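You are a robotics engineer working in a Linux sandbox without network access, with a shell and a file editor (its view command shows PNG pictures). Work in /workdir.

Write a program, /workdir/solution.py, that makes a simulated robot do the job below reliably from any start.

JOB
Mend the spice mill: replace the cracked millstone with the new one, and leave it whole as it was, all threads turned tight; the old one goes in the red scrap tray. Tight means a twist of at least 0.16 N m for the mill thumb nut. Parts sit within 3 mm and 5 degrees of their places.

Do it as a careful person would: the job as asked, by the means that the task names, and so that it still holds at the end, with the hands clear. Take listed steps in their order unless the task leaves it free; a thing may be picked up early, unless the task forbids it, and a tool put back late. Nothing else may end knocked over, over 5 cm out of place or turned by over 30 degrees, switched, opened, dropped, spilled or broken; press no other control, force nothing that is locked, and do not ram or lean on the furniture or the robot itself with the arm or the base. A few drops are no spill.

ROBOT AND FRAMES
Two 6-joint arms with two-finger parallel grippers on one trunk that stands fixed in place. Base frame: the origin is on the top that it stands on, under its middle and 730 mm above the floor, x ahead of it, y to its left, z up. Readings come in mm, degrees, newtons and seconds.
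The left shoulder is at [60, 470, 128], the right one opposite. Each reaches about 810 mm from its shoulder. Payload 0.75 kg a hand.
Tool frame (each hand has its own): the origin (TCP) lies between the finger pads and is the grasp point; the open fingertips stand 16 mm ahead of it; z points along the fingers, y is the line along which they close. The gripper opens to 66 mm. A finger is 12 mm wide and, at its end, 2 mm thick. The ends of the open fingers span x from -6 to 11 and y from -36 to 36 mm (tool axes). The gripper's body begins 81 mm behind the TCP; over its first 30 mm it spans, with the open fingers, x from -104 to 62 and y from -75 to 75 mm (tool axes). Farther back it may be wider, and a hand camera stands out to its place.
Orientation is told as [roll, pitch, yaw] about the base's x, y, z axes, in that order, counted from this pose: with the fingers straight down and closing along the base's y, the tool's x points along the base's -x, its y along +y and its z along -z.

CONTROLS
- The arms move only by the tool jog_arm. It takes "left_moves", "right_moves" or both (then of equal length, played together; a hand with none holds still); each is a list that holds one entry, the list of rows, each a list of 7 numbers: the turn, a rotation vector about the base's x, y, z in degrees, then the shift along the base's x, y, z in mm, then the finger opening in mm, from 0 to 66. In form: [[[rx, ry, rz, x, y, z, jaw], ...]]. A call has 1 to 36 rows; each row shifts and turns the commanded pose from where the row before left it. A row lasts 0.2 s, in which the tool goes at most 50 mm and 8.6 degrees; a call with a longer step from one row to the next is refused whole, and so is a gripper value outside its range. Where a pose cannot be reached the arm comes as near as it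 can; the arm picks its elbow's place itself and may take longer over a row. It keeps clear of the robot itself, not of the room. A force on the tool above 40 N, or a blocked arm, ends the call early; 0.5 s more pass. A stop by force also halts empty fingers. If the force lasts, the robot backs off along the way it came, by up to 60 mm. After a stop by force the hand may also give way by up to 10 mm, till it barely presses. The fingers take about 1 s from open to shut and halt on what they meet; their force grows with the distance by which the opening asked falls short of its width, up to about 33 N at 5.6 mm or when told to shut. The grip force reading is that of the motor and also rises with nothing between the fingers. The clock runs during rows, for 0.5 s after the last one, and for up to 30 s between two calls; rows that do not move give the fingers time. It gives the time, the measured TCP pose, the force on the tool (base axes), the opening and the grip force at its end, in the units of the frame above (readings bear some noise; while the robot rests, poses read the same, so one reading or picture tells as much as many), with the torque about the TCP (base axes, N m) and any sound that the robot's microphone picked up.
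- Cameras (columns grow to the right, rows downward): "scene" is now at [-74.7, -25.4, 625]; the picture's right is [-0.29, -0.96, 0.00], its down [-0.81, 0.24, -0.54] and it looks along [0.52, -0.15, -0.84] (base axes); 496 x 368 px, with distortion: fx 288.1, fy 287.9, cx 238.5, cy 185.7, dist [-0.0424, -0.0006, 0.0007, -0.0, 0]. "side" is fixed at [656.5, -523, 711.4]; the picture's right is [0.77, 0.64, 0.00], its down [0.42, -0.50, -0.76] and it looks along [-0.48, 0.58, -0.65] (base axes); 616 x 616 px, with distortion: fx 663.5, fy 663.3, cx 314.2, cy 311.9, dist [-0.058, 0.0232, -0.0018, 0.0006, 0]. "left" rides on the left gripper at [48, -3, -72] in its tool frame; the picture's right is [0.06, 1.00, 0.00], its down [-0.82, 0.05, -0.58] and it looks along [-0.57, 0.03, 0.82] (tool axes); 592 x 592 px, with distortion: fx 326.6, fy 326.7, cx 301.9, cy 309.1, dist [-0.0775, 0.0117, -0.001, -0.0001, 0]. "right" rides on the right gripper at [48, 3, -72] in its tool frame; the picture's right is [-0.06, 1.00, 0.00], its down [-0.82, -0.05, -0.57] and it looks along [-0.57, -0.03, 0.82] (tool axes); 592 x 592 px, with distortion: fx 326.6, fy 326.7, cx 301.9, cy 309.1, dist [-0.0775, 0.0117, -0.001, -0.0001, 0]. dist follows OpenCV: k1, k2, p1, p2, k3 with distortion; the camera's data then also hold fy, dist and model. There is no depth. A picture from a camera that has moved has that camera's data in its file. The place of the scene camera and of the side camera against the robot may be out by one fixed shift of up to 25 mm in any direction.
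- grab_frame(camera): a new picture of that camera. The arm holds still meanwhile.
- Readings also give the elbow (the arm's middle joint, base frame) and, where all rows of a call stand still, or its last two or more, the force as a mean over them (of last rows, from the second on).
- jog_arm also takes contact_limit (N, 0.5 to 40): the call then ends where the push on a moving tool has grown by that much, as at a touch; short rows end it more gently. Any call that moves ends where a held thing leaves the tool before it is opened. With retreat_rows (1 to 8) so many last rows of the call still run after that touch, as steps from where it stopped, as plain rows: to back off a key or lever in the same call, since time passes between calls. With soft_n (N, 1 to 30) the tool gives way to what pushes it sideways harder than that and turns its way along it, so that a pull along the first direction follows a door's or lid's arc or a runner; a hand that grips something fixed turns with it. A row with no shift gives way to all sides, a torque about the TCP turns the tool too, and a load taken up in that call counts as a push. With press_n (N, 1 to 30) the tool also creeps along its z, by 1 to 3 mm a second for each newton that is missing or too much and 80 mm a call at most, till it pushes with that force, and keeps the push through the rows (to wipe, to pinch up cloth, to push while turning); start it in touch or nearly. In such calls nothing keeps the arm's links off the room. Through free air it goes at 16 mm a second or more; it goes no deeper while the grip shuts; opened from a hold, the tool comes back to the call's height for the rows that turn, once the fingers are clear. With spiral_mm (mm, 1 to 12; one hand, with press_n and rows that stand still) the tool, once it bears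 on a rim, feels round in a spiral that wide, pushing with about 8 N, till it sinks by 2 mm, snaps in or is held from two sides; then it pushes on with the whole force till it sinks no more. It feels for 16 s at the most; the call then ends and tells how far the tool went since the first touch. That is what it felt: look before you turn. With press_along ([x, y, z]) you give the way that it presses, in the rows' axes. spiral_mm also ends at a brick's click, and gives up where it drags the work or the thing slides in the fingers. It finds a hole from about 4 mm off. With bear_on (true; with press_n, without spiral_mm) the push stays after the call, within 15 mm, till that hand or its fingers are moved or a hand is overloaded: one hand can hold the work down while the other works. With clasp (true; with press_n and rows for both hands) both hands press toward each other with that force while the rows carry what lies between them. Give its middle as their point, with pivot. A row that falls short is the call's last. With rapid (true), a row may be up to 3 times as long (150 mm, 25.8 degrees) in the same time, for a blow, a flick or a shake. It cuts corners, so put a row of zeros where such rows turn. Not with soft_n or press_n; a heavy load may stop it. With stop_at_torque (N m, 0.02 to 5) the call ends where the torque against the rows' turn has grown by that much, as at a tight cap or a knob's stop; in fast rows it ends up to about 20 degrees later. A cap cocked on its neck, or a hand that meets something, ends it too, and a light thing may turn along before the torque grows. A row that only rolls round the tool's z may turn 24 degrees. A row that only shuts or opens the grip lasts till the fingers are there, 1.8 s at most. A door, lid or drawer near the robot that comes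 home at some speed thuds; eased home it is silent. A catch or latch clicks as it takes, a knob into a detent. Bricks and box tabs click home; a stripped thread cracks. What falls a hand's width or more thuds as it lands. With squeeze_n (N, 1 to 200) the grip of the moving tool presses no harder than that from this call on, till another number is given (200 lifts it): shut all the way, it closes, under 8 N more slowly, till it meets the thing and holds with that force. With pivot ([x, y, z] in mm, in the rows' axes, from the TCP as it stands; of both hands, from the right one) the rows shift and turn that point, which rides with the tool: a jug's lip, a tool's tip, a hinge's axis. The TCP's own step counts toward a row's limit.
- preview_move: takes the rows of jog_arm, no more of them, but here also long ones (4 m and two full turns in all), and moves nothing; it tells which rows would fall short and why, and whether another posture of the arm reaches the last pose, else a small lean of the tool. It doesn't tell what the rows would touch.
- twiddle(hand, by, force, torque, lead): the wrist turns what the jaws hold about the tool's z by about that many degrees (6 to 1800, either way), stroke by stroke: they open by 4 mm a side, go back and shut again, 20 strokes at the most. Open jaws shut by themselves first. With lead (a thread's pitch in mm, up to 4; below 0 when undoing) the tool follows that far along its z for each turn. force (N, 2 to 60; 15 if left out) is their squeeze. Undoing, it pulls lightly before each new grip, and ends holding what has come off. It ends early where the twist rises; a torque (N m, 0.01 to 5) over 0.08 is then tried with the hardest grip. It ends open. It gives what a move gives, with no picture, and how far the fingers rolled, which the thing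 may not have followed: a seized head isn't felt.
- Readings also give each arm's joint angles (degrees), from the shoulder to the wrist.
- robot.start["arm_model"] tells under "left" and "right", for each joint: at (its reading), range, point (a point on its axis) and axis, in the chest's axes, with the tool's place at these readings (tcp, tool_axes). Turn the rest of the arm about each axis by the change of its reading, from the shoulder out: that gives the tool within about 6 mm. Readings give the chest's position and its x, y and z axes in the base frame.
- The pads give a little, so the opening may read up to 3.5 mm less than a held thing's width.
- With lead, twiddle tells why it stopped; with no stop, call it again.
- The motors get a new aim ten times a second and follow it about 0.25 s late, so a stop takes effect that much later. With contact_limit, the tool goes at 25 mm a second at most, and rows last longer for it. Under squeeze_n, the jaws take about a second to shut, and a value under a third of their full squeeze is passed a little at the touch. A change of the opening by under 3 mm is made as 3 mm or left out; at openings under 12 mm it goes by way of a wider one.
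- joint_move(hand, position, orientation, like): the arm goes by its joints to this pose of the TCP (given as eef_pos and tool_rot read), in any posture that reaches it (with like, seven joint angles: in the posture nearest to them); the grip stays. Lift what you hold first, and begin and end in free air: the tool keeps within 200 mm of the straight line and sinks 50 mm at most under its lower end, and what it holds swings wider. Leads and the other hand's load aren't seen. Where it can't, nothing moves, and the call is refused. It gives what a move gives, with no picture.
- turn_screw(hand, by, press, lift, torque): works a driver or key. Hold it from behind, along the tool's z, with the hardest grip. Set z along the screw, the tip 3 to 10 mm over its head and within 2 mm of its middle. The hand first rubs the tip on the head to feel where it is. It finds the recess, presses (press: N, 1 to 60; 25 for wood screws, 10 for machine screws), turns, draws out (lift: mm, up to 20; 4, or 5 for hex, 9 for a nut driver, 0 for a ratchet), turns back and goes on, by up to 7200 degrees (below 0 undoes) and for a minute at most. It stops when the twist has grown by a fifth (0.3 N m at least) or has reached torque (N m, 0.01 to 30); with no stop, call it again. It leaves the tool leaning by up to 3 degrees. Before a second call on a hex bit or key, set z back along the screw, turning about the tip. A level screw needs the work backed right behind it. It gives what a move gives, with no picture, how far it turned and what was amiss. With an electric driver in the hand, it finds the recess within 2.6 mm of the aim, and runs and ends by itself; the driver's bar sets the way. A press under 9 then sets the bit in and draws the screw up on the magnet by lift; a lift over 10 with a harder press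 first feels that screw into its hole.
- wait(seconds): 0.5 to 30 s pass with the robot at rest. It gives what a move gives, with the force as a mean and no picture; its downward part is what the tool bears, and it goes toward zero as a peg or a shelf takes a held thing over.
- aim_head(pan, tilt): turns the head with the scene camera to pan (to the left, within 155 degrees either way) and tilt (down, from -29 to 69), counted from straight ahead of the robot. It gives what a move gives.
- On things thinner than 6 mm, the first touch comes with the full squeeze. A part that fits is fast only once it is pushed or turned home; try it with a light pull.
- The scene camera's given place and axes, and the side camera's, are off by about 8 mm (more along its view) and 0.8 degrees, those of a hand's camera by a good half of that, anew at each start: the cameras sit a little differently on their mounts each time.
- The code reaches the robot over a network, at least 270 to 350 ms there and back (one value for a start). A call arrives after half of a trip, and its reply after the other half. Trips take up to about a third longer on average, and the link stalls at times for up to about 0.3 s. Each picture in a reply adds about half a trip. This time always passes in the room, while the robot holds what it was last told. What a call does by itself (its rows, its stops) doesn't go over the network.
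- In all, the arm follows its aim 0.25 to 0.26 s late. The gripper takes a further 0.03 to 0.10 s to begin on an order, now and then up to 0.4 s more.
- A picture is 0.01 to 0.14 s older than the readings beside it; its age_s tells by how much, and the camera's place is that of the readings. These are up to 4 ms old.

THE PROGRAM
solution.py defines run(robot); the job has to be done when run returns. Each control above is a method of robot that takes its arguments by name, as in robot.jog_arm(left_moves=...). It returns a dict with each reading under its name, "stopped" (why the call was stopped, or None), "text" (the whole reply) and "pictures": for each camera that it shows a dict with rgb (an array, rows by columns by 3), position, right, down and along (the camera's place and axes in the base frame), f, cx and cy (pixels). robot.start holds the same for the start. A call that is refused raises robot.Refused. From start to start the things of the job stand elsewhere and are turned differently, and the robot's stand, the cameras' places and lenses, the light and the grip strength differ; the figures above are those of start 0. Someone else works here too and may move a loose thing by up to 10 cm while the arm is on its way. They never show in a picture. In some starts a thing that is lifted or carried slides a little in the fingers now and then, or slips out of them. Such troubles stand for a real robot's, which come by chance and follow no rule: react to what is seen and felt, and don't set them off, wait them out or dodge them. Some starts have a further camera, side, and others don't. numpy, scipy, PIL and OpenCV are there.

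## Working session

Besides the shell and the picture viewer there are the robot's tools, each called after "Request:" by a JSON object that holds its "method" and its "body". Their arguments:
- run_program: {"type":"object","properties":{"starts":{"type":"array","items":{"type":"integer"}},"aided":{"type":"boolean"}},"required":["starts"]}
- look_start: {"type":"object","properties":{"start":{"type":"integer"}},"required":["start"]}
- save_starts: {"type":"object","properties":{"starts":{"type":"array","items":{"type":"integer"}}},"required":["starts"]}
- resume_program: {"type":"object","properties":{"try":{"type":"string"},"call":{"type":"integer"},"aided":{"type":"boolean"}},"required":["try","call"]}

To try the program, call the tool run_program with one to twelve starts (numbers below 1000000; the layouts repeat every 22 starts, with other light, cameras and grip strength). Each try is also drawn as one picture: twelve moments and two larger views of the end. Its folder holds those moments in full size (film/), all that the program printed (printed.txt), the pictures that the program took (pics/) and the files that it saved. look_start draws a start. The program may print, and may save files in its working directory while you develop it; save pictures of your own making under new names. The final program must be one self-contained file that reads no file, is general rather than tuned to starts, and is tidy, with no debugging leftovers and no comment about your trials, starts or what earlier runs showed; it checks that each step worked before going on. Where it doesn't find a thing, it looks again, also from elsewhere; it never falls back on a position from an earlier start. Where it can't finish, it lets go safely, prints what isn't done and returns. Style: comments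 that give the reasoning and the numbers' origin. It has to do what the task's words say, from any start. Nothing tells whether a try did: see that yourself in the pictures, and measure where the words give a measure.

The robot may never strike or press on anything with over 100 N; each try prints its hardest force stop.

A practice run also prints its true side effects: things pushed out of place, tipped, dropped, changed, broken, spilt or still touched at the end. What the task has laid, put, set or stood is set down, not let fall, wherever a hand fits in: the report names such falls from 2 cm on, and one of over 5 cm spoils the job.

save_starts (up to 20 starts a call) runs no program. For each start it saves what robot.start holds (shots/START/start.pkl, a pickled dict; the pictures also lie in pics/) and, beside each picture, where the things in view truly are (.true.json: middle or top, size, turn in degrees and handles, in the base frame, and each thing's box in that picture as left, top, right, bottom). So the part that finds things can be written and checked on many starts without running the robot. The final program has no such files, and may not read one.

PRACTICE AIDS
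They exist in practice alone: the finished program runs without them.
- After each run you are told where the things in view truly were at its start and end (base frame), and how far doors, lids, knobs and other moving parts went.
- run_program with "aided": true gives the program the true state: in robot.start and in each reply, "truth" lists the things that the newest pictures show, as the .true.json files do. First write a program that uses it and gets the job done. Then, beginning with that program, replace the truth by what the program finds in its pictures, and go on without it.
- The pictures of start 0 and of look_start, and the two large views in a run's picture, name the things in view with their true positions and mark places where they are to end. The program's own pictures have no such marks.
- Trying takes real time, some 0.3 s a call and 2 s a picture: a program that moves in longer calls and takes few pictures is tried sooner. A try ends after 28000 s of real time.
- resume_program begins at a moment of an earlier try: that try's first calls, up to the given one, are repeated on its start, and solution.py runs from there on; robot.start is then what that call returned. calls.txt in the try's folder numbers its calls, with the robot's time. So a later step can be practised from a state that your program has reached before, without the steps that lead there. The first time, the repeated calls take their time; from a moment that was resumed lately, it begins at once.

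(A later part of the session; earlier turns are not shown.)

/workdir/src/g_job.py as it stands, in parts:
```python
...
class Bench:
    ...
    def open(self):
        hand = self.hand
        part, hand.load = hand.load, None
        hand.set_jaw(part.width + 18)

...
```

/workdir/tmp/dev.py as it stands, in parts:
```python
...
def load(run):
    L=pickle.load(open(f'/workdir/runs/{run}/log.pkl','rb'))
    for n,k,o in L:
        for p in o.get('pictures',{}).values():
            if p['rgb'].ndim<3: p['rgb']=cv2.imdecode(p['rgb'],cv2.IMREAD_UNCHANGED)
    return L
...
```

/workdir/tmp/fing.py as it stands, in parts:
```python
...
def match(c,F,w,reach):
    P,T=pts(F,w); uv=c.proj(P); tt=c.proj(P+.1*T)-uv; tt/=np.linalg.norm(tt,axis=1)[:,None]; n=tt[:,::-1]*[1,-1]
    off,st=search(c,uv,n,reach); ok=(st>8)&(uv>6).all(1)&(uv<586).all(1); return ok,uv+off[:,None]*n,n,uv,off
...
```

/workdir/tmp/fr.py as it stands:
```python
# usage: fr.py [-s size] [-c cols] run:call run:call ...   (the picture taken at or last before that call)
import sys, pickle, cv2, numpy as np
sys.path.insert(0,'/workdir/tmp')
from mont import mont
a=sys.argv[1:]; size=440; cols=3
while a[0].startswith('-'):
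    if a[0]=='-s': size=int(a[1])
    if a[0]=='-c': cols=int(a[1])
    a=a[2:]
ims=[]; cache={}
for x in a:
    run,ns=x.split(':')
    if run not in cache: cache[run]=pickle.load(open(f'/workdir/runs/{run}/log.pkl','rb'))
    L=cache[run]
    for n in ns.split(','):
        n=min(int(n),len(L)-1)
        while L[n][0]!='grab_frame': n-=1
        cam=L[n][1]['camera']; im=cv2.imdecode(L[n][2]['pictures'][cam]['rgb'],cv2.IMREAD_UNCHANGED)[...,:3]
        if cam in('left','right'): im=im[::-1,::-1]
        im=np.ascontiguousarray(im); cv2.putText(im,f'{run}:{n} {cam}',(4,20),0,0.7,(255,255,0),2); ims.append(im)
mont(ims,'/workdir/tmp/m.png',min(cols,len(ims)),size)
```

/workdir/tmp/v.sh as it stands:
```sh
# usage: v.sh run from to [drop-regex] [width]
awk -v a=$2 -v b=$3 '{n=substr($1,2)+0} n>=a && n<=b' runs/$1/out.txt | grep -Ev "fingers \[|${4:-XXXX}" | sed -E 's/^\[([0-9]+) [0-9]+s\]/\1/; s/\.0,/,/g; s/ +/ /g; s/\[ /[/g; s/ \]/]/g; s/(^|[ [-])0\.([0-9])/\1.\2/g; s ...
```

```bash
cd /workdir && python3 - <<'E'
import pickle,re,glob,collections
for r in (13,0,1,2,3,5,7,9,11,12,14,15):
    L=pickle.load(open(f'runs/021_start{r}/log.pkl','rb')); C=collections.OrderedDict()
    for i,(n,k,o) in enumerate(L):
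        if n in('jog_arm','joint_move'):
            for l in o['text'].split('\n'):
                if not re.match(r'^(left|right)_|^clock|^chest|^head',l):
                    C.setdefault(re.sub(r'-?\d+\.?\d*','#',l)[:150],[]).append(i)
    print('==',r)
    for k,v in C.items():
        if len(v)<300: print('  ',len(v),v[:12],k)
E
sh tmp/v.sh 021_start3 86 112 "rise|centre" 130
```

```text
== 13
   1 [486] stopped in row # (right hand): the held thing left the tool; the commanded pose is now the measured one
== 0
   62 [315, 317, 319, 321, 323, 324, 326, 327, 328, 329, 330, 331] left joints allow a turn about the tool's z of: [#, #]
== 1
   63 [6, 324, 326, 328, 330, 332, 333, 335, 336, 337, 338, 339] right joints allow a turn about the tool's z of: [#, #]
== 2
   288 [6, 7, 163, 165, 167, 169, 171, 172, 173, 174, 175, 177] right joints allow a turn about the tool's z of: [#, #]
   3 [705, 711, 716] left hand out of reach, approached as far as the arm can: row # (row #: joint # at its end (# is at the shoulder); short by # mm and # degrees)
== 3
   297 [6, 234, 236, 238, 240, 242, 243, 244, 245, 246, 248, 249] right joints allow a turn about the tool's z of: [#, #]
   2 [96, 98] left hand out of reach, approached as far as the arm can: row # (row #: the arm would meet the robot's body; short by # mm and # degrees)
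   1 [910] left hand out of reach, approached as far as the arm can: row # (row #: joint # at its end (# is at the shoulder); short by # mm and # degrees)
== 5
   62 [4, 317, 319, 321, 323, 325, 326, 328, 329, 330, 331, 332] left joints allow a turn about the tool's z of: [#, #]
== 7
   63 [4, 319, 321, 323, 325, 327, 328, 330, 331, 332, 333, 334] left joints allow a turn about the tool's z of: [#, #]
== 9
   2 [562, 660] heard: thud
   2 [562, 660] stopped in row # (left hand): the held thing left the tool; the commanded pose is now the measured one
== 11
   280 [6, 187, 189, 191, 193, 195, 196, 197, 198, 199, 201, 202] right joints allow a turn about the tool's z of: [#, #]
   25 [722, 723, 725, 727, 729, 731, 733, 735, 737, 739, 741, 743] left hand out of reach, approached as far as the arm can: row # (row #: joint # at its end (# is at the shoulder); short by # mm and # degrees)
   99 [850, 852, 853, 854, 855, 856, 857, 858, 859, 860, 861, 863] stops so far: #, the hardest at # N
   2 [850, 870] stopped in row # (left hand): the force on the tool passed its limit at # N (the readings are from after the stop); the commanded pose is now the meas
   1 [900] heard: thud, thud
== 12
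   175 [4, 274, 276, 278, 280, 282, 283, 284, 285, 286, 288, 289] left joints allow a turn about the tool's z of: [#, #]
== 14
== 15
   211 [4, 5, 158, 160, 162, 164, 166, 167, 168, 169, 170, 172] left joints allow a turn about the tool's z of: [#, #]
   185 [6, 8, 10, 12, 14, 16, 18, 20, 21, 22, 23, 24] right joints allow a turn about the tool's z of: [#, #]
   25 [397, 398, 399, 400, 412, 413, 419, 421, 423, 424, 425, 427] right hand out of reach, approached as far as the arm can: row # (row #: the arm would meet the robot's body; short by # mm and # degrees)
88 load nut [-.2 1 .6 .4 1.1 -.2] .9 72 [-.1 .3 19.7] [-1 -1.5] T[168,-4,178,-112,1] 1
96 approach [.8 .4 2.9 0 0 -.2]
96 SET DOWN nut [15.8 122.5 5.5]
97 load nut [-.5 -1.2 -1.5 -2.3 1.7 0] .76 71 [-1.4 0 21.2] [1.5 -.1] T[24,127,31,67,2] 1
98 lower 13.0 [.3 -.5 9.7 -2.1 1.7 -.2] [-1 0 1] -6.91
99 again 13.0 [.3 -.3 9.6 -2.1 1.7 -.2] [0 -1 0] -11.46
100 again 13.0 [.2 -.3 9.6 -2.1 1.7 -.2] [0 1 0] -16.07
101 again 13.0 [.3 -.1 9.4 -2 1.7 -.2] [-1 0 0] -20.47
102 again 13.0 [.3 .1 9.3 -2 1.7 -.2] [0 0 0] -24.87
102 touched 22.28 T[24,128,30,67,2]
102 TROUBLE something is in the way of the nut
103 load nut [.1 .8 .7 1.4 -.1 -.3] .83 71 [-.6 0 20.5] [.1 0] T[24,128,30,67,2] 1
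109 spot left [255 320 0] 57.94 1504.49
```

```bash
cd /workdir && python3 - <<'E'
import pickle,re
def T(r,ii,pat='reach'):
    L=pickle.load(open(f'runs/021_start{r}/log.pkl','rb'))
    for i in ii:
        o=L[i][2]; print(r,i,[l for l in o['text'].split('\n') if pat in l], o.get('left_eef_pos'),o.get('left_joint angles'), o.get('stopped'))
    return L
L=T(3,[96,98,910]); print(L[98][2]['text']); print(L[98][2].keys())
T(2,[705,711,716]); T(11,[722,723,725,727]); 
L=pickle.load(open(f'runs/021_start15/log.pkl','rb'))
for i in (397,398,399,400,412): print(i,[l for l in L[i][2]['text'].split('\n') if 'reach' in l],L[i][2]['right_eef_pos'],L[i][2]['right_tool_rot'])
E
sed -n '/def play/,/def sag/p' src/e_hand.py >/dev/null; python3 tmp/fr.py -s 400 -c 4 021_start3:97 021_start15:396,410 021_start13:490
```

```text
3 96 ["left hand out of reach, approached as far as the arm can: row 1 (row 1: the arm would meet the robot's body; short by 4.0 mm and 0.0 degrees)"] [28.5, 123.3, 45.3] [96.4, 7.8, 0.0, 117.3, -2.6, 54.2, -2.9] None
3 98 ["left hand out of reach, approached as far as the arm can: row 2 (row 2: the arm would meet the robot's body; short by 4.0 mm and 1.0 degrees)"] [28.6, 123.6, 45.0] [96.4, 7.8, 0.0, 117.3, -2.6, 54.2, -2.9] None
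3 910 ['left hand out of reach, approached as far as the arm can: row 7 (row 7: joint 5 at its end (1 is at the shoulder); short by 7.0 mm and 1.0 degrees)'] [176.2, -6.0, 225.3] [74.4, 45.0, 0.0, 20.9, 5.7, 125.1, -133.0] None
clock: 241.8
left_eef_pos: [28.6, 123.6, 45.0]
left_tool_rot: [2.1, -0.6, -100.7]
left_wrist_force: [-0.6, 0.5, 0.8]
left_wrist_torque: [-0.04, -0.01, -0.04]
left_width: 28.5
left_grip_force: 13.7
left_joint angles: [96.4, 7.8, 0.0, 117.3, -2.6, 54.2, -2.9]
left_elbow: [48.9, 371.0, 416.8]
left hand out of reach, approached as far as the arm can: row 2 (row 2: the arm would meet the robot's body; short by 4.0 mm and 1.0 degrees)
right_eef_pos: [390.6, -469.9, 319.5]
right_tool_rot: [-0.1, 1.0, 0.0]
right_wrist_force: [-0.4, -0.2, 0.1]
right_wrist_torque: [0.01, 0.03, -0.02]
right_width: 66.0
right_grip_force: 0.1
right_joint angles: [0.1, -2.3, 0.0, 75.0, -0.1, 108.3, 0.0]
right_elbow: [107.8, -469.9, 429.9]
left joints allow a turn about the tool's z of: [10.0, -170.0]
chest position: [0.0, 0.3, 128.1]
chest axes: [[1.0, 0.0, 0.0], [0.0, 1.0, 0.0], [0.0, 0.0, 1.0]]
head pan, tilt: [0.1, 67.9]
dict_keys(['stopped', 'text', 'clock', 'left_eef_pos', 'left_tool_rot', 'left_wrist_force', 'left_wrist_torque', 'left_width', 'left_grip_force', 'left_joint angles', 'left_elbow', 'left hand out of reach, approached as far as the arm can', 'right_eef_pos', 'right_tool_rot', 'right_wrist_force', 'right_wrist_torque', 'right_width', 'right_grip_force', 'right_joint angles', 'right_elbow', "left joints allow a turn about the tool's z of", 'chest position', 'chest axes', 'head pan, tilt', 'truth', 'pictures'])
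2 705 ['left hand out of reach, approached as far as the arm can: row 2 (row 2: joint 6 at its end (1 is at the shoulder); short by 4.0 mm and 1.0 degrees)'] [146.8, 24.9, 176.5] [79.2, 18.0, 0.0, 75.5, -0.5, 85.1, 175.4] None
2 711 ['left hand out of reach, approached as far as the arm can: row 1 (row 1: joint 6 at its end (1 is at the shoulder); short by 3.0 mm and 1.0 degrees)'] [146.9, 24.9, 167.5] [79.1, 18.4, 0.0, 76.7, -0.4, 83.9, 175.4] None
2 716 ['left hand out of reach, approached as far as the arm can: row 1 (row 1: joint 6 at its end (1 is at the shoulder); short by 4.0 mm and 1.0 degrees)'] [147.1, 24.7, 160.7] [79.2, 18.5, 0.0, 77.8, -0.6, 82.5, 175.4] None
11 722 ['left hand out of reach, approached as far as the arm can: row 4 (row 4: joint 6 at its end (1 is at the shoulder); short by 9.0 mm and 1.0 degrees)'] [186.1, -0.8, 221.5] [75.8, 28.6, 0.0, 50.3, -1.9, 102.0, 175.4] None
11 723 ['left hand out of reach, approached as far as the arm can: row 6 (row 6: joint 6 at its end (1 is at the shoulder); short by 5.0 mm and 1.0 degrees)'] [182.8, -5.9, 200.1] [76.3, 28.9, 0.0, 53.9, -1.8, 98.1, 175.4] None
11 725 ['left hand out of reach, approached as far as the arm can: row 1 (row 1: joint 6 at its end (1 is at the shoulder); short by 4.0 mm and 1.0 degrees)'] [181.1, -7.7, 189.8] [76.5, 28.9, 0.0, 55.8, -1.7, 96.1, 175.3] None
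11 727 ['left hand out of reach, approached as far as the arm can: row 3 (row 3: joint 6 at its end (1 is at the shoulder); short by 4.0 mm and 1.0 degrees)'] [180.0, -8.8, 185.0] [76.5, 28.9, 0.0, 56.8, -1.4, 95.1, 175.3] None
397 ["right hand out of reach, approached as far as the arm can: row 3 (row 3: the arm would meet the robot's body; short by 5.0 mm and 0.0 degrees)"] [12.5, -143.2, 105.6] [-7.9, 7.7, 97.2]
398 ["right hand out of reach, approached as far as the arm can: row 1 (row 1: the arm would meet the robot's body; short by 4.0 mm and 0.0 degrees)"] [12.5, -143.4, 105.2] [-7.9, 7.7, 97.2]
399 ["right hand out of reach, approached as far as the arm can: row 1 (row 1: the arm would meet the robot's body; short by 4.0 mm and 0.0 degrees)"] [12.7, -143.4, 105.3] [-7.9, 7.7, 97.2]
400 ["right hand out of reach, approached as far as the arm can: row 1 (row 1: the arm would meet the robot's body; short by 3.0 mm and 0.0 degrees)"] [12.8, -143.5, 105.1] [-7.9, 7.8, 97.2]
412 ["right hand out of reach, approached as far as the arm can: row 4 (row 4: the arm would meet the robot's body; short by 9.0 mm and 0.0 degrees)"] [-57.0, -136.5, 179.9] [-2.7, 2.4, 105.2]
```

View /workdir/tmp/m.png

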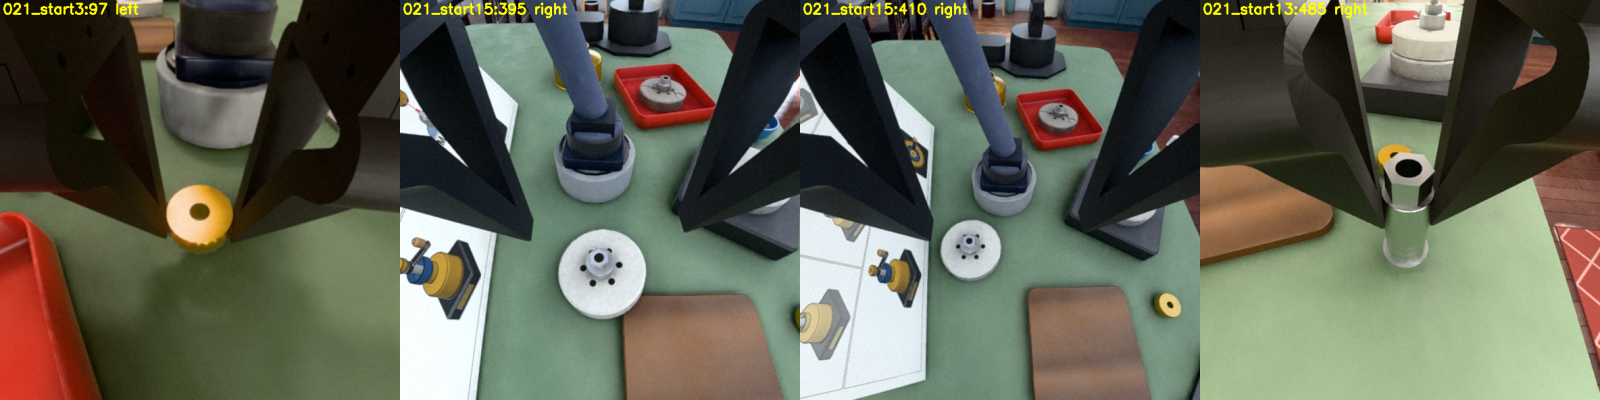

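```bash
cd /workdir && grep -n "TROUBLE" runs/021_start5/out.txt runs/021_start7/out.txt runs/021_start9/out.txt runs/021_start1/out.txt| cut -c1-130; sh tmp/v.sh 021_start5 436 475 "rise|lower|again|approach|centre" 130; echo; n=$(grep "TROUBLE" runs/021_start7/out.txt | head -1 | sed -E 's/^\[([0-9]+) .*/\1/'); sh tmp/v.sh 021_start7 $((n-14)) $((n+12)) "rise|lower|again|approach|centre" 130
```

```text
runs/021_start5/out.txt:348:[460 796s] TROUBLE the new millstone is not in its place
runs/021_start5/out.txt:419:[542 912s] TROUBLE the new millstone is not in its place
runs/021_start5/out.txt:490:[625 1022s] TROUBLE the new millstone is not in its place
runs/021_start5/out.txt:562:[708 1133s] TROUBLE the new millstone is not in its place
runs/021_start5/out.txt:578:[728 1178s] TROUBLE the new millstone is not in view
runs/021_start5/out.txt:596:[750 1229s] TROUBLE the new millstone is not in view
runs/021_start7/out.txt:348:[460 757s] TROUBLE the new millstone does not sit in its place
runs/021_start9/out.txt:427:[562 946s] TROUBLE stopped in row 11 (left hand): the held thing left the tool; the commanded pose is 
runs/021_start9/out.txt:501:[660 1079s] TROUBLE stopped in row 11 (left hand): the held thing left the tool; the commanded pose is
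runs/021_start9/out.txt:547:[719 1172s] TROUBLE the mill hopper is not in the hand
runs/021_start1/out.txt:548:[720 1109s] TROUBLE the mill thumb nut has moved
449 load millstone [-.1 0 -.1 0 .3 0] .76 303 [2 .2 40.8] [-.4 -.5] T[176,-48,73,38,0] 1
449 mill [.6 .9 -.1 -.3 .2 0] .91 187 T[176,-47,82,97,0]
449 held up at [0 -.6 51.4] [0 0] to seat [.1 -.6 51.4 0 0 -.1] T[176,-48,73,38,0]
453 opened [.3 0 .1 -.1 -.1 0] T[176,-48,73,39,0]
460 mill [-.1 -1.9 -.1 .5 -.1 0] .66 694 T[176,-47,82,97,0]
460 part millstone [175.3 -53.1 60.8] [-1.5 -4.1 8.8 -2.3 1 0] .58 390 T[176,-48,73,39,0]
460 TROUBLE the new millstone is not in its place
468 mill [0 .6 -.2 -.2 0 0] .63 411 T[176,-47,82,97,0]
468 part millstone [175.4 -52.8 60.9] [-1.5 -4.3 8.9 -2.4 .8 0] .62 387 T[176,-48,73,39,0]
468 part millstone [170.8 -45.6 161.6] [-6.2 2.9 -1.4 -1.3 1.5 47.5] .16 367 T[176,-48,73,39,0]
468 SEATED? new millstone [-2.1 -4.1 8.9] 2.5 1.72
468 TAKE OFF new millstone 0
474 mill [.6 3.1 -3.7 -1.2 .6 .1] .52 525 T[176,-47,82,97,0]
474 part millstone [177.3 -49.1 54.8] [1.9 3.8 -6.1 3.2 -1.3 0] .72 345 T[176,-48,73,39,0]

450 load millstone [0 -.1 0 -.2 0 -.4] .78 291 [1.7 0 39.5] [-.1 .1] T[190,-61,73,-78,0] 1
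450 mill [.6 .1 -.2 -.2 .2 0] .93 175 T[190,-61,82,101,0]
450 held up at [.1 -.6 51.4] [0 -.1] to seat [.2 -.6 51.4 .1 0 -.3] T[190,-61,73,-78,0]
453 opened [.6 .1 -.1 0 -.1 .3] T[190,-61,73,-77,0]
460 mill [.1 -.5 -.3 .4 0 0] .75 682 T[190,-61,82,101,0]
460 part millstone [179.8 -64.4 60.3] [-1.7 -3.5 8.3 -2.2 1.2 0] .67 384 T[190,-61,73,-77,0]
460 SEATED? new millstone [-2.3 -3.1 8.3] 2.52 .82
460 TROUBLE the new millstone does not sit in its place
466 SEATED? new millstone [-2.3 -3.1 8.3] 2.52 .82
466 TAKE OFF new millstone 0
472 mill [.6 2.3 -3.1 -1.2 .6 .1] .6 555 T[190,-61,82,101,0]
472 part millstone [182 -60.8 54.6] [2.1 3 -5.7 3 -1.8 -.3] .81 347 T[190,-61,73,-77,0]
```

```bash
cd /workdir && wc -l src/*.py && cat src/a_geom.py src/b_shape.py src/c_parts.py
```

```text
   95 src/a_geom.py
  140 src/b_shape.py
   60 src/c_parts.py
  190 src/d_view.py
  290 src/e_hand.py
   85 src/f_scene.py
  490 src/g_job.py
  368 src/h_job.py
 1718 total
import itertools

import cv2
import numpy as np
from scipy.optimize import lsq_linear
from scipy.spatial.transform import Rotation

# --------------------------------------------------------------------------
# Geometry.  Millimetres and degrees throughout; a pose is a 4 x 4 matrix.
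# --------------------------------------------------------------------------

UP = np.array([0.0, 0.0, 1.0])
FINGERS_DOWN = np.diag([-1.0, 1.0, -1.0])   # the tool at roll = pitch = yaw = 0


class Trouble(Exception):
    """A step did not work out."""


def turn(vector):
    """Rotation matrix of a rotation vector."""
    return cv2.Rodrigues(np.radians(np.asarray(vector, float)))[0]


def turn_vector(matrix):
    return Rotation.from_matrix(matrix[:3, :3]).as_rotvec(degrees=True)


def pose(place=(0, 0, 0), rotation=None):
    matrix = np.eye(4)
    matrix[:3, 3] = place
    if rotation is not None:
        matrix[:3, :3] = rotation
    return matrix


def upright(place, yaw=0.0):
    return pose(place, turn([0, 0, yaw]))


def raised(matrix, height):
    """The pose moved up along the base's z."""
    return pose(height * UP) @ matrix


def flat(matrix):
    """The pose stood upright on the table."""
    return upright(matrix[:3, 3] * [1, 1, 0], yaw_of(matrix))


def inverse(matrix):
    back = matrix[:3, :3].T
    return pose(-back @ matrix[:3, 3], back)


def carry(matrix, points):
    return np.asarray(points, float) @ matrix[:3, :3].T + matrix[:3, 3]


def nudged(matrix, change, pivot):
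    """The pose turned by change[3:] about a pivot, then shifted by change[:3]."""
    rotation = turn(change[3:])
    return pose(pivot - rotation @ pivot + change[:3], rotation) @ matrix


def squared(matrix):
    """The nearest true rotation to a matrix of rounded numbers."""
    left, _, right = np.linalg.svd(matrix)
    return left @ right


def bearing(vector):
    return np.degrees(np.arctan2(vector[1], vector[0]))


def heading(angle):
    return np.array([np.cos(np.radians(angle)), np.sin(np.radians(angle)), 0.0])


def yaw_of(matrix):
    return bearing(matrix[:3, 0])


def tilt_of(matrix):
    return np.degrees(np.arccos(np.clip(matrix[2, 2], -1, 1)))


def wrap(angle, period=360.0):
    return (angle + period / 2) % period - period / 2


def length(vectors):
    return np.linalg.norm(vectors, axis=-1)


# --------------------------------------------------------------------------
# Shapes: where a part is solid, and which edges it shows to a camera.
# --------------------------------------------------------------------------

SKIN = 0.35   # solids are shrunk by this much so that they don't hide their own edges


def line(start, end, spacing=2.5):
    """Points and tangents along a straight edge."""
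    start, end = np.array(start, float), np.array(end, float)
    count = max(3, int(length(end - start) / spacing))
    share = (np.arange(count) + 0.5) / count
    return (start + share[:, None] * (end - start),
            np.tile((end - start) / length(end - start), (count, 1)))


def ring(radius, z, centre=(0, 0)):
    count = int(14 + 1.3 * radius)
    angle = np.arange(count) * 2 * np.pi / count
    cos, sin = np.cos(angle), np.sin(angle)
    return (np.column_stack([centre[0] + radius * cos, centre[1] + radius * sin, np.full(count, z)]),
            np.column_stack([-sin, cos, 0 * angle]))


class Lathe:
    """A turned body.  Its profile is a loop of (radius, z, marks): 'r' marks a
    corner that shows as a ring, 'w' an outer wall from there to the next corner."""

    def __init__(self, profile, centre=(0.0, 0.0)):
        self.profile, self.centre = profile, np.array(centre, float)
        corners = np.array([corner[:2] for corner in profile], float)
        self.low = corners[:, 1].min() - 1
        cells = (corners - [0, self.low]) * 8
        grid = np.zeros((int(cells[:, 1].max()) + 9, int(cells[:, 0].max()) + 9), np.uint8)
        cv2.fillPoly(grid, [np.round(cells).astype(np.int32)], 1)
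        self.grid = cv2.distanceTransform(grid, cv2.DIST_L2, 3) > 8 * SKIN + 1

    def solid(self, points):
        radius = np.hypot(points[..., 0] - self.centre[0], points[..., 1] - self.centre[1])
        column = np.minimum(radius * 8, self.grid.shape[1] - 1).astype(int)
        row = np.clip((points[..., 2] - self.low) * 8, 0, self.grid.shape[0] - 1).astype(int)
        return self.grid[row, column]

    def edges(self, eye):
        found = []
        away = eye[:2] - self.centre
        for (r0, z0, marks), (r1, z1, _) in zip(self.profile, self.profile[1:] + self.profile[:1]):
            if 'r' in marks:
                found.append(ring(r0, z0, self.centre))
            if 'w' in marks:
                # A cone's outline is where the line of sight grazes it.
                cosine = (r0 + (r1 - r0) * (eye[2] - z0) / (z1 - z0)) / max(length(away), 1e-6)
                for sign in (1, -1) if abs(cosine) < 1 else ():
                    out = heading(bearing(away) + sign * np.degrees(np.arccos(cosine)))[:2]
                    found.append(line([*(self.centre + r0 * out), z0], [*(self.centre + r1 * out), z1]))
        return found


class Prism:
    """An upright prism on a convex outline (corners counter-clockwise).  Corners
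    that are rounded on the real part are left out of the edges by 'trim'."""

    def __init__(self, corners, z0, z1, levels, trim=0.0, spacing=2.5):
        self.corners, self.z0, self.z1 = np.array(corners, float), z0, z1
        ends = np.roll(self.corners, -1, 0)
        along = (ends - self.corners) / length(ends - self.corners)[:, None]
        self.normals = along[:, ::-1] * [1, -1]
        self.offsets = (self.normals * self.corners).sum(1)
        self.lines = [line([*a, z], [*b, z], spacing) for z in levels
                      for a, b in zip(self.corners + trim * along, ends - trim * along)]
        if not trim:
            self.lines += [line([*corner, z0], [*corner, z1], spacing) for corner in self.corners]

    def solid(self, points):
        within = (points[..., 2] > self.z0 + SKIN) & (points[..., 2] < self.z1 - SKIN)
        within[within] = (points[within][:, :2] @ self.normals.T < self.offsets - SKIN).all(-1)
        return within

    def edges(self, eye):
        return self.lines


class Marks:
    """Edges with no body of their own: a hole's mouth, a printed spot."""

    def __init__(self, lines):
        self.lines = lines

    def solid(self, points):
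        return np.zeros(points.shape[:-1], bool)

    def edges(self, eye):
        return self.lines


def polygon(sides, across_flats):
    """Corners of a regular polygon that has a flat facing along x."""
    radius = across_flats / 2 / np.cos(np.pi / sides)
    return radius * np.array([heading((k + 0.5) * 360 / sides)[:2] for k in range(sides)])


class Shape:
    """Bodies that move as one, each with its pose in the shape's frame."""

    def __init__(self, bodies, height):
        self.bodies = [body if isinstance(body, tuple) else (body, np.eye(4)) for body in bodies]
        self.height = height

    def solid(self, points):
        return np.any([body.solid(carry(inverse(at), points)) for body, at in self.bodies], 0)

    def edges(self, eye):
        return [(carry(at, points), tangents @ at[:3, :3].T) for body, at in self.bodies
                for points, tangents in body.edges(carry(inverse(at), eye))]


class Fingers:
    """Both fingers in the tool frame.  The corners were triangulated from hand
    camera pictures at several openings: the tip, 16 mm ahead of the TCP, spans
    x = -1.5 to 8.4; the inner face recedes by 1 in 10 and the back by 4.4 in 10."""

    height = 0.0

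    def __init__(self, opening):
        self.half = opening / 2

    def solid(self, points):
        x, y, back = points[..., 0], abs(points[..., 1]) - self.half, 16 - points[..., 2]
        bulge = np.clip(back - 38, 0, 12) * 1.2
        return ((back > -0.7) & (back < 75) & (y > 0.1 * back - 0.7) & (y < 2.2 + 0.46 * back + bulge)
                & (x > -2.3 - 0.37 * back) & (x < 9.2 + 0.2 * back + bulge))

    def edges(self, eye):
        edges = [line([7.0, 0, 16], [0.0, 0, 16], 1.0),
                 line([-2.25, 0.11, 13.9], [-25.8, 6.7, -50], 3.0),
                 line([8.7, 2.08, 14.3], [16.45, 19.5, -25], 2.0)]
        return [((points + [0, self.half, 0]) * [1, sign, 1], tangents * [1, sign, 1])
                for sign in (1, -1) for points, tangents in edges]


# --------------------------------------------------------------------------
# The parts.  Sizes come from fitting these models to hand camera pictures
# taken from all round.  Each origin is the middle of the part's underside.
# --------------------------------------------------------------------------

def hexagon(z0, z1, across_flats=15.1):
    return Prism(polygon(6, across_flats), z0, z1, (z0, z1), spacing=1.5)


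# A square plinth with the fixed bed stone and the spindle.
BASE = Shape([Prism(polygon(4, 132), 0, 30.2, (0, 30.2), trim=10, spacing=6),
              Prism(polygon(4, 126.3), 30, 33.6, (33.6,), trim=10, spacing=6),
              Lathe([(0, 33, ''), (45.2, 33.6, 'rw'), (45.2, 49.6, 'r'), (43.2, 52, 'r'), (3.95, 52, 'w'),
                     (3.95, 150, 'w'), (3.95, 162, ''), (3, 162.9, 'r'), (0, 162.9, '')])], 163)
STONE = Shape([Lathe([(4.4, 0, ''), (42, 0, 'rw'), (42, 18.1, 'r'), (40, 20.4, 'r'), (13, 20.4, 'rw'),
                      (13, 33, 'r'), (4.4, 33, '')]),
               hexagon(33, 41.1),
               Marks([ring(4.4, 41.1)] + [ring(3.1, 20.4, 17.1 * heading(60 * k)) for k in range(6)])], 41)
SLEEVE = Shape([Lathe([(4.5, 0, ''), (12.4, 0, 'rw'), (12.4, 8.8, 'r'), (10.05, 9.5, 'w'), (10.05, 54.4, 'r'),
                       (4.5, 54.4, '')]),
                hexagon(54.4, 65.7), Marks([ring(4.5, 65.7)])], 66)
HOOD = Shape([Lathe([(46.2, 0, 'r'), (49.8, 0, ''), (49.8, 2.1, 'r'), (47.9, 2.2, 'w'), (47.9, 41.3, 'r'),
                     (46.2, 44.9, 'rw'), (23, 54.5, 'rw'), (23, 67.5, 'r'), (20.9, 67.5, 'r'), (20.9, 53, 'r'),
                     (40, 36, '')])], 68)
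HOPPER = Shape([Lathe([(16.3, 0, 'r'), (19, 0, 'rw'), (19, 10, ''), (23.1, 10, 'w'), (28.7, 17.8, 'rw'),
                       (28.7, 36.2, 'r'), (26.6, 36.2, 'r'), (26.6, 20.5, 'r'), (16.3, 11.4, 'r')])], 36)
# The crank's arm runs along its x, from the hub with the six-sided hole to the knob.
CRANK = Shape([Lathe([(9.3, 0, ''), (13.05, 0, 'rw'), (13.05, 12, 'r'), (9.3, 12, '')]),
               Marks(Prism(polygon(6, 15.6), 12, 12, (12,), trim=0.3, spacing=1.5).lines),
               Prism([(10, -6.9), (76, -6.9), (76, 6.9), (10, 6.9)], 0, 4, ()),
               Marks([line((14, y, 4), (58, y, 4)) for y in (-6.9, 6.9)]),
               Lathe([(0, 4, ''), (6, 9, ''), (10, 17, 'w'), (10, 31.5, 'rw'), (5, 37, 'r'), (0, 37, '')], (66, 0))],
              12)
NUT = Shape([Lathe([(4.25, 0, ''), (10.8, 0, 'rw'), (10.8, 4.5, ''), (14.9, 4.5, 'rw'), (14.9, 13.5, ''),
                    (14.2, 14.8, 'r'), (4.25, 14.8, 'r')])], 15)
TRAY = Shape([Prism(polygon(4, 2) * [76, 66], 0, 12, (0,), trim=16, spacing=5),
              Prism(polygon(4, 2) * [79, 69], 12, 30, (30,), trim=16, spacing=5)], 30)

SPINDLE_TOP = 163.0
TRAY_FLOOR = 4.0


class Part:
    """A loose part, how it is handled, and what is known about it.

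    radius  half its greatest width
    seat    height of its underside on the mill
    hold    height on the part at which the pads take it
    width   its width there
    squeeze the grip in N: all there is for metal and stone, less for the thin hopper
    tight   heights of its underside at which it has to pass a close fit
    period  the turn after which it fits again (None for round parts)"""

    def __init__(self, name, shape, radius, seat, hold, width, squeeze, tight, period=None):
        self.name, self.shape, self.radius, self.seat, self.hold = name, shape, radius, seat, hold
        self.width, self.squeeze, self.tight, self.period = width, squeeze, tight, period
        self.at = np.eye(4)             # where it was last seen off the mill
        self.on_mill = pose(seat * UP)  # its pose in the mill's frame
        self.hand = None                # the hand that has set it aside
        self.lost = False               # whether it has slipped from the fingers unseen
```

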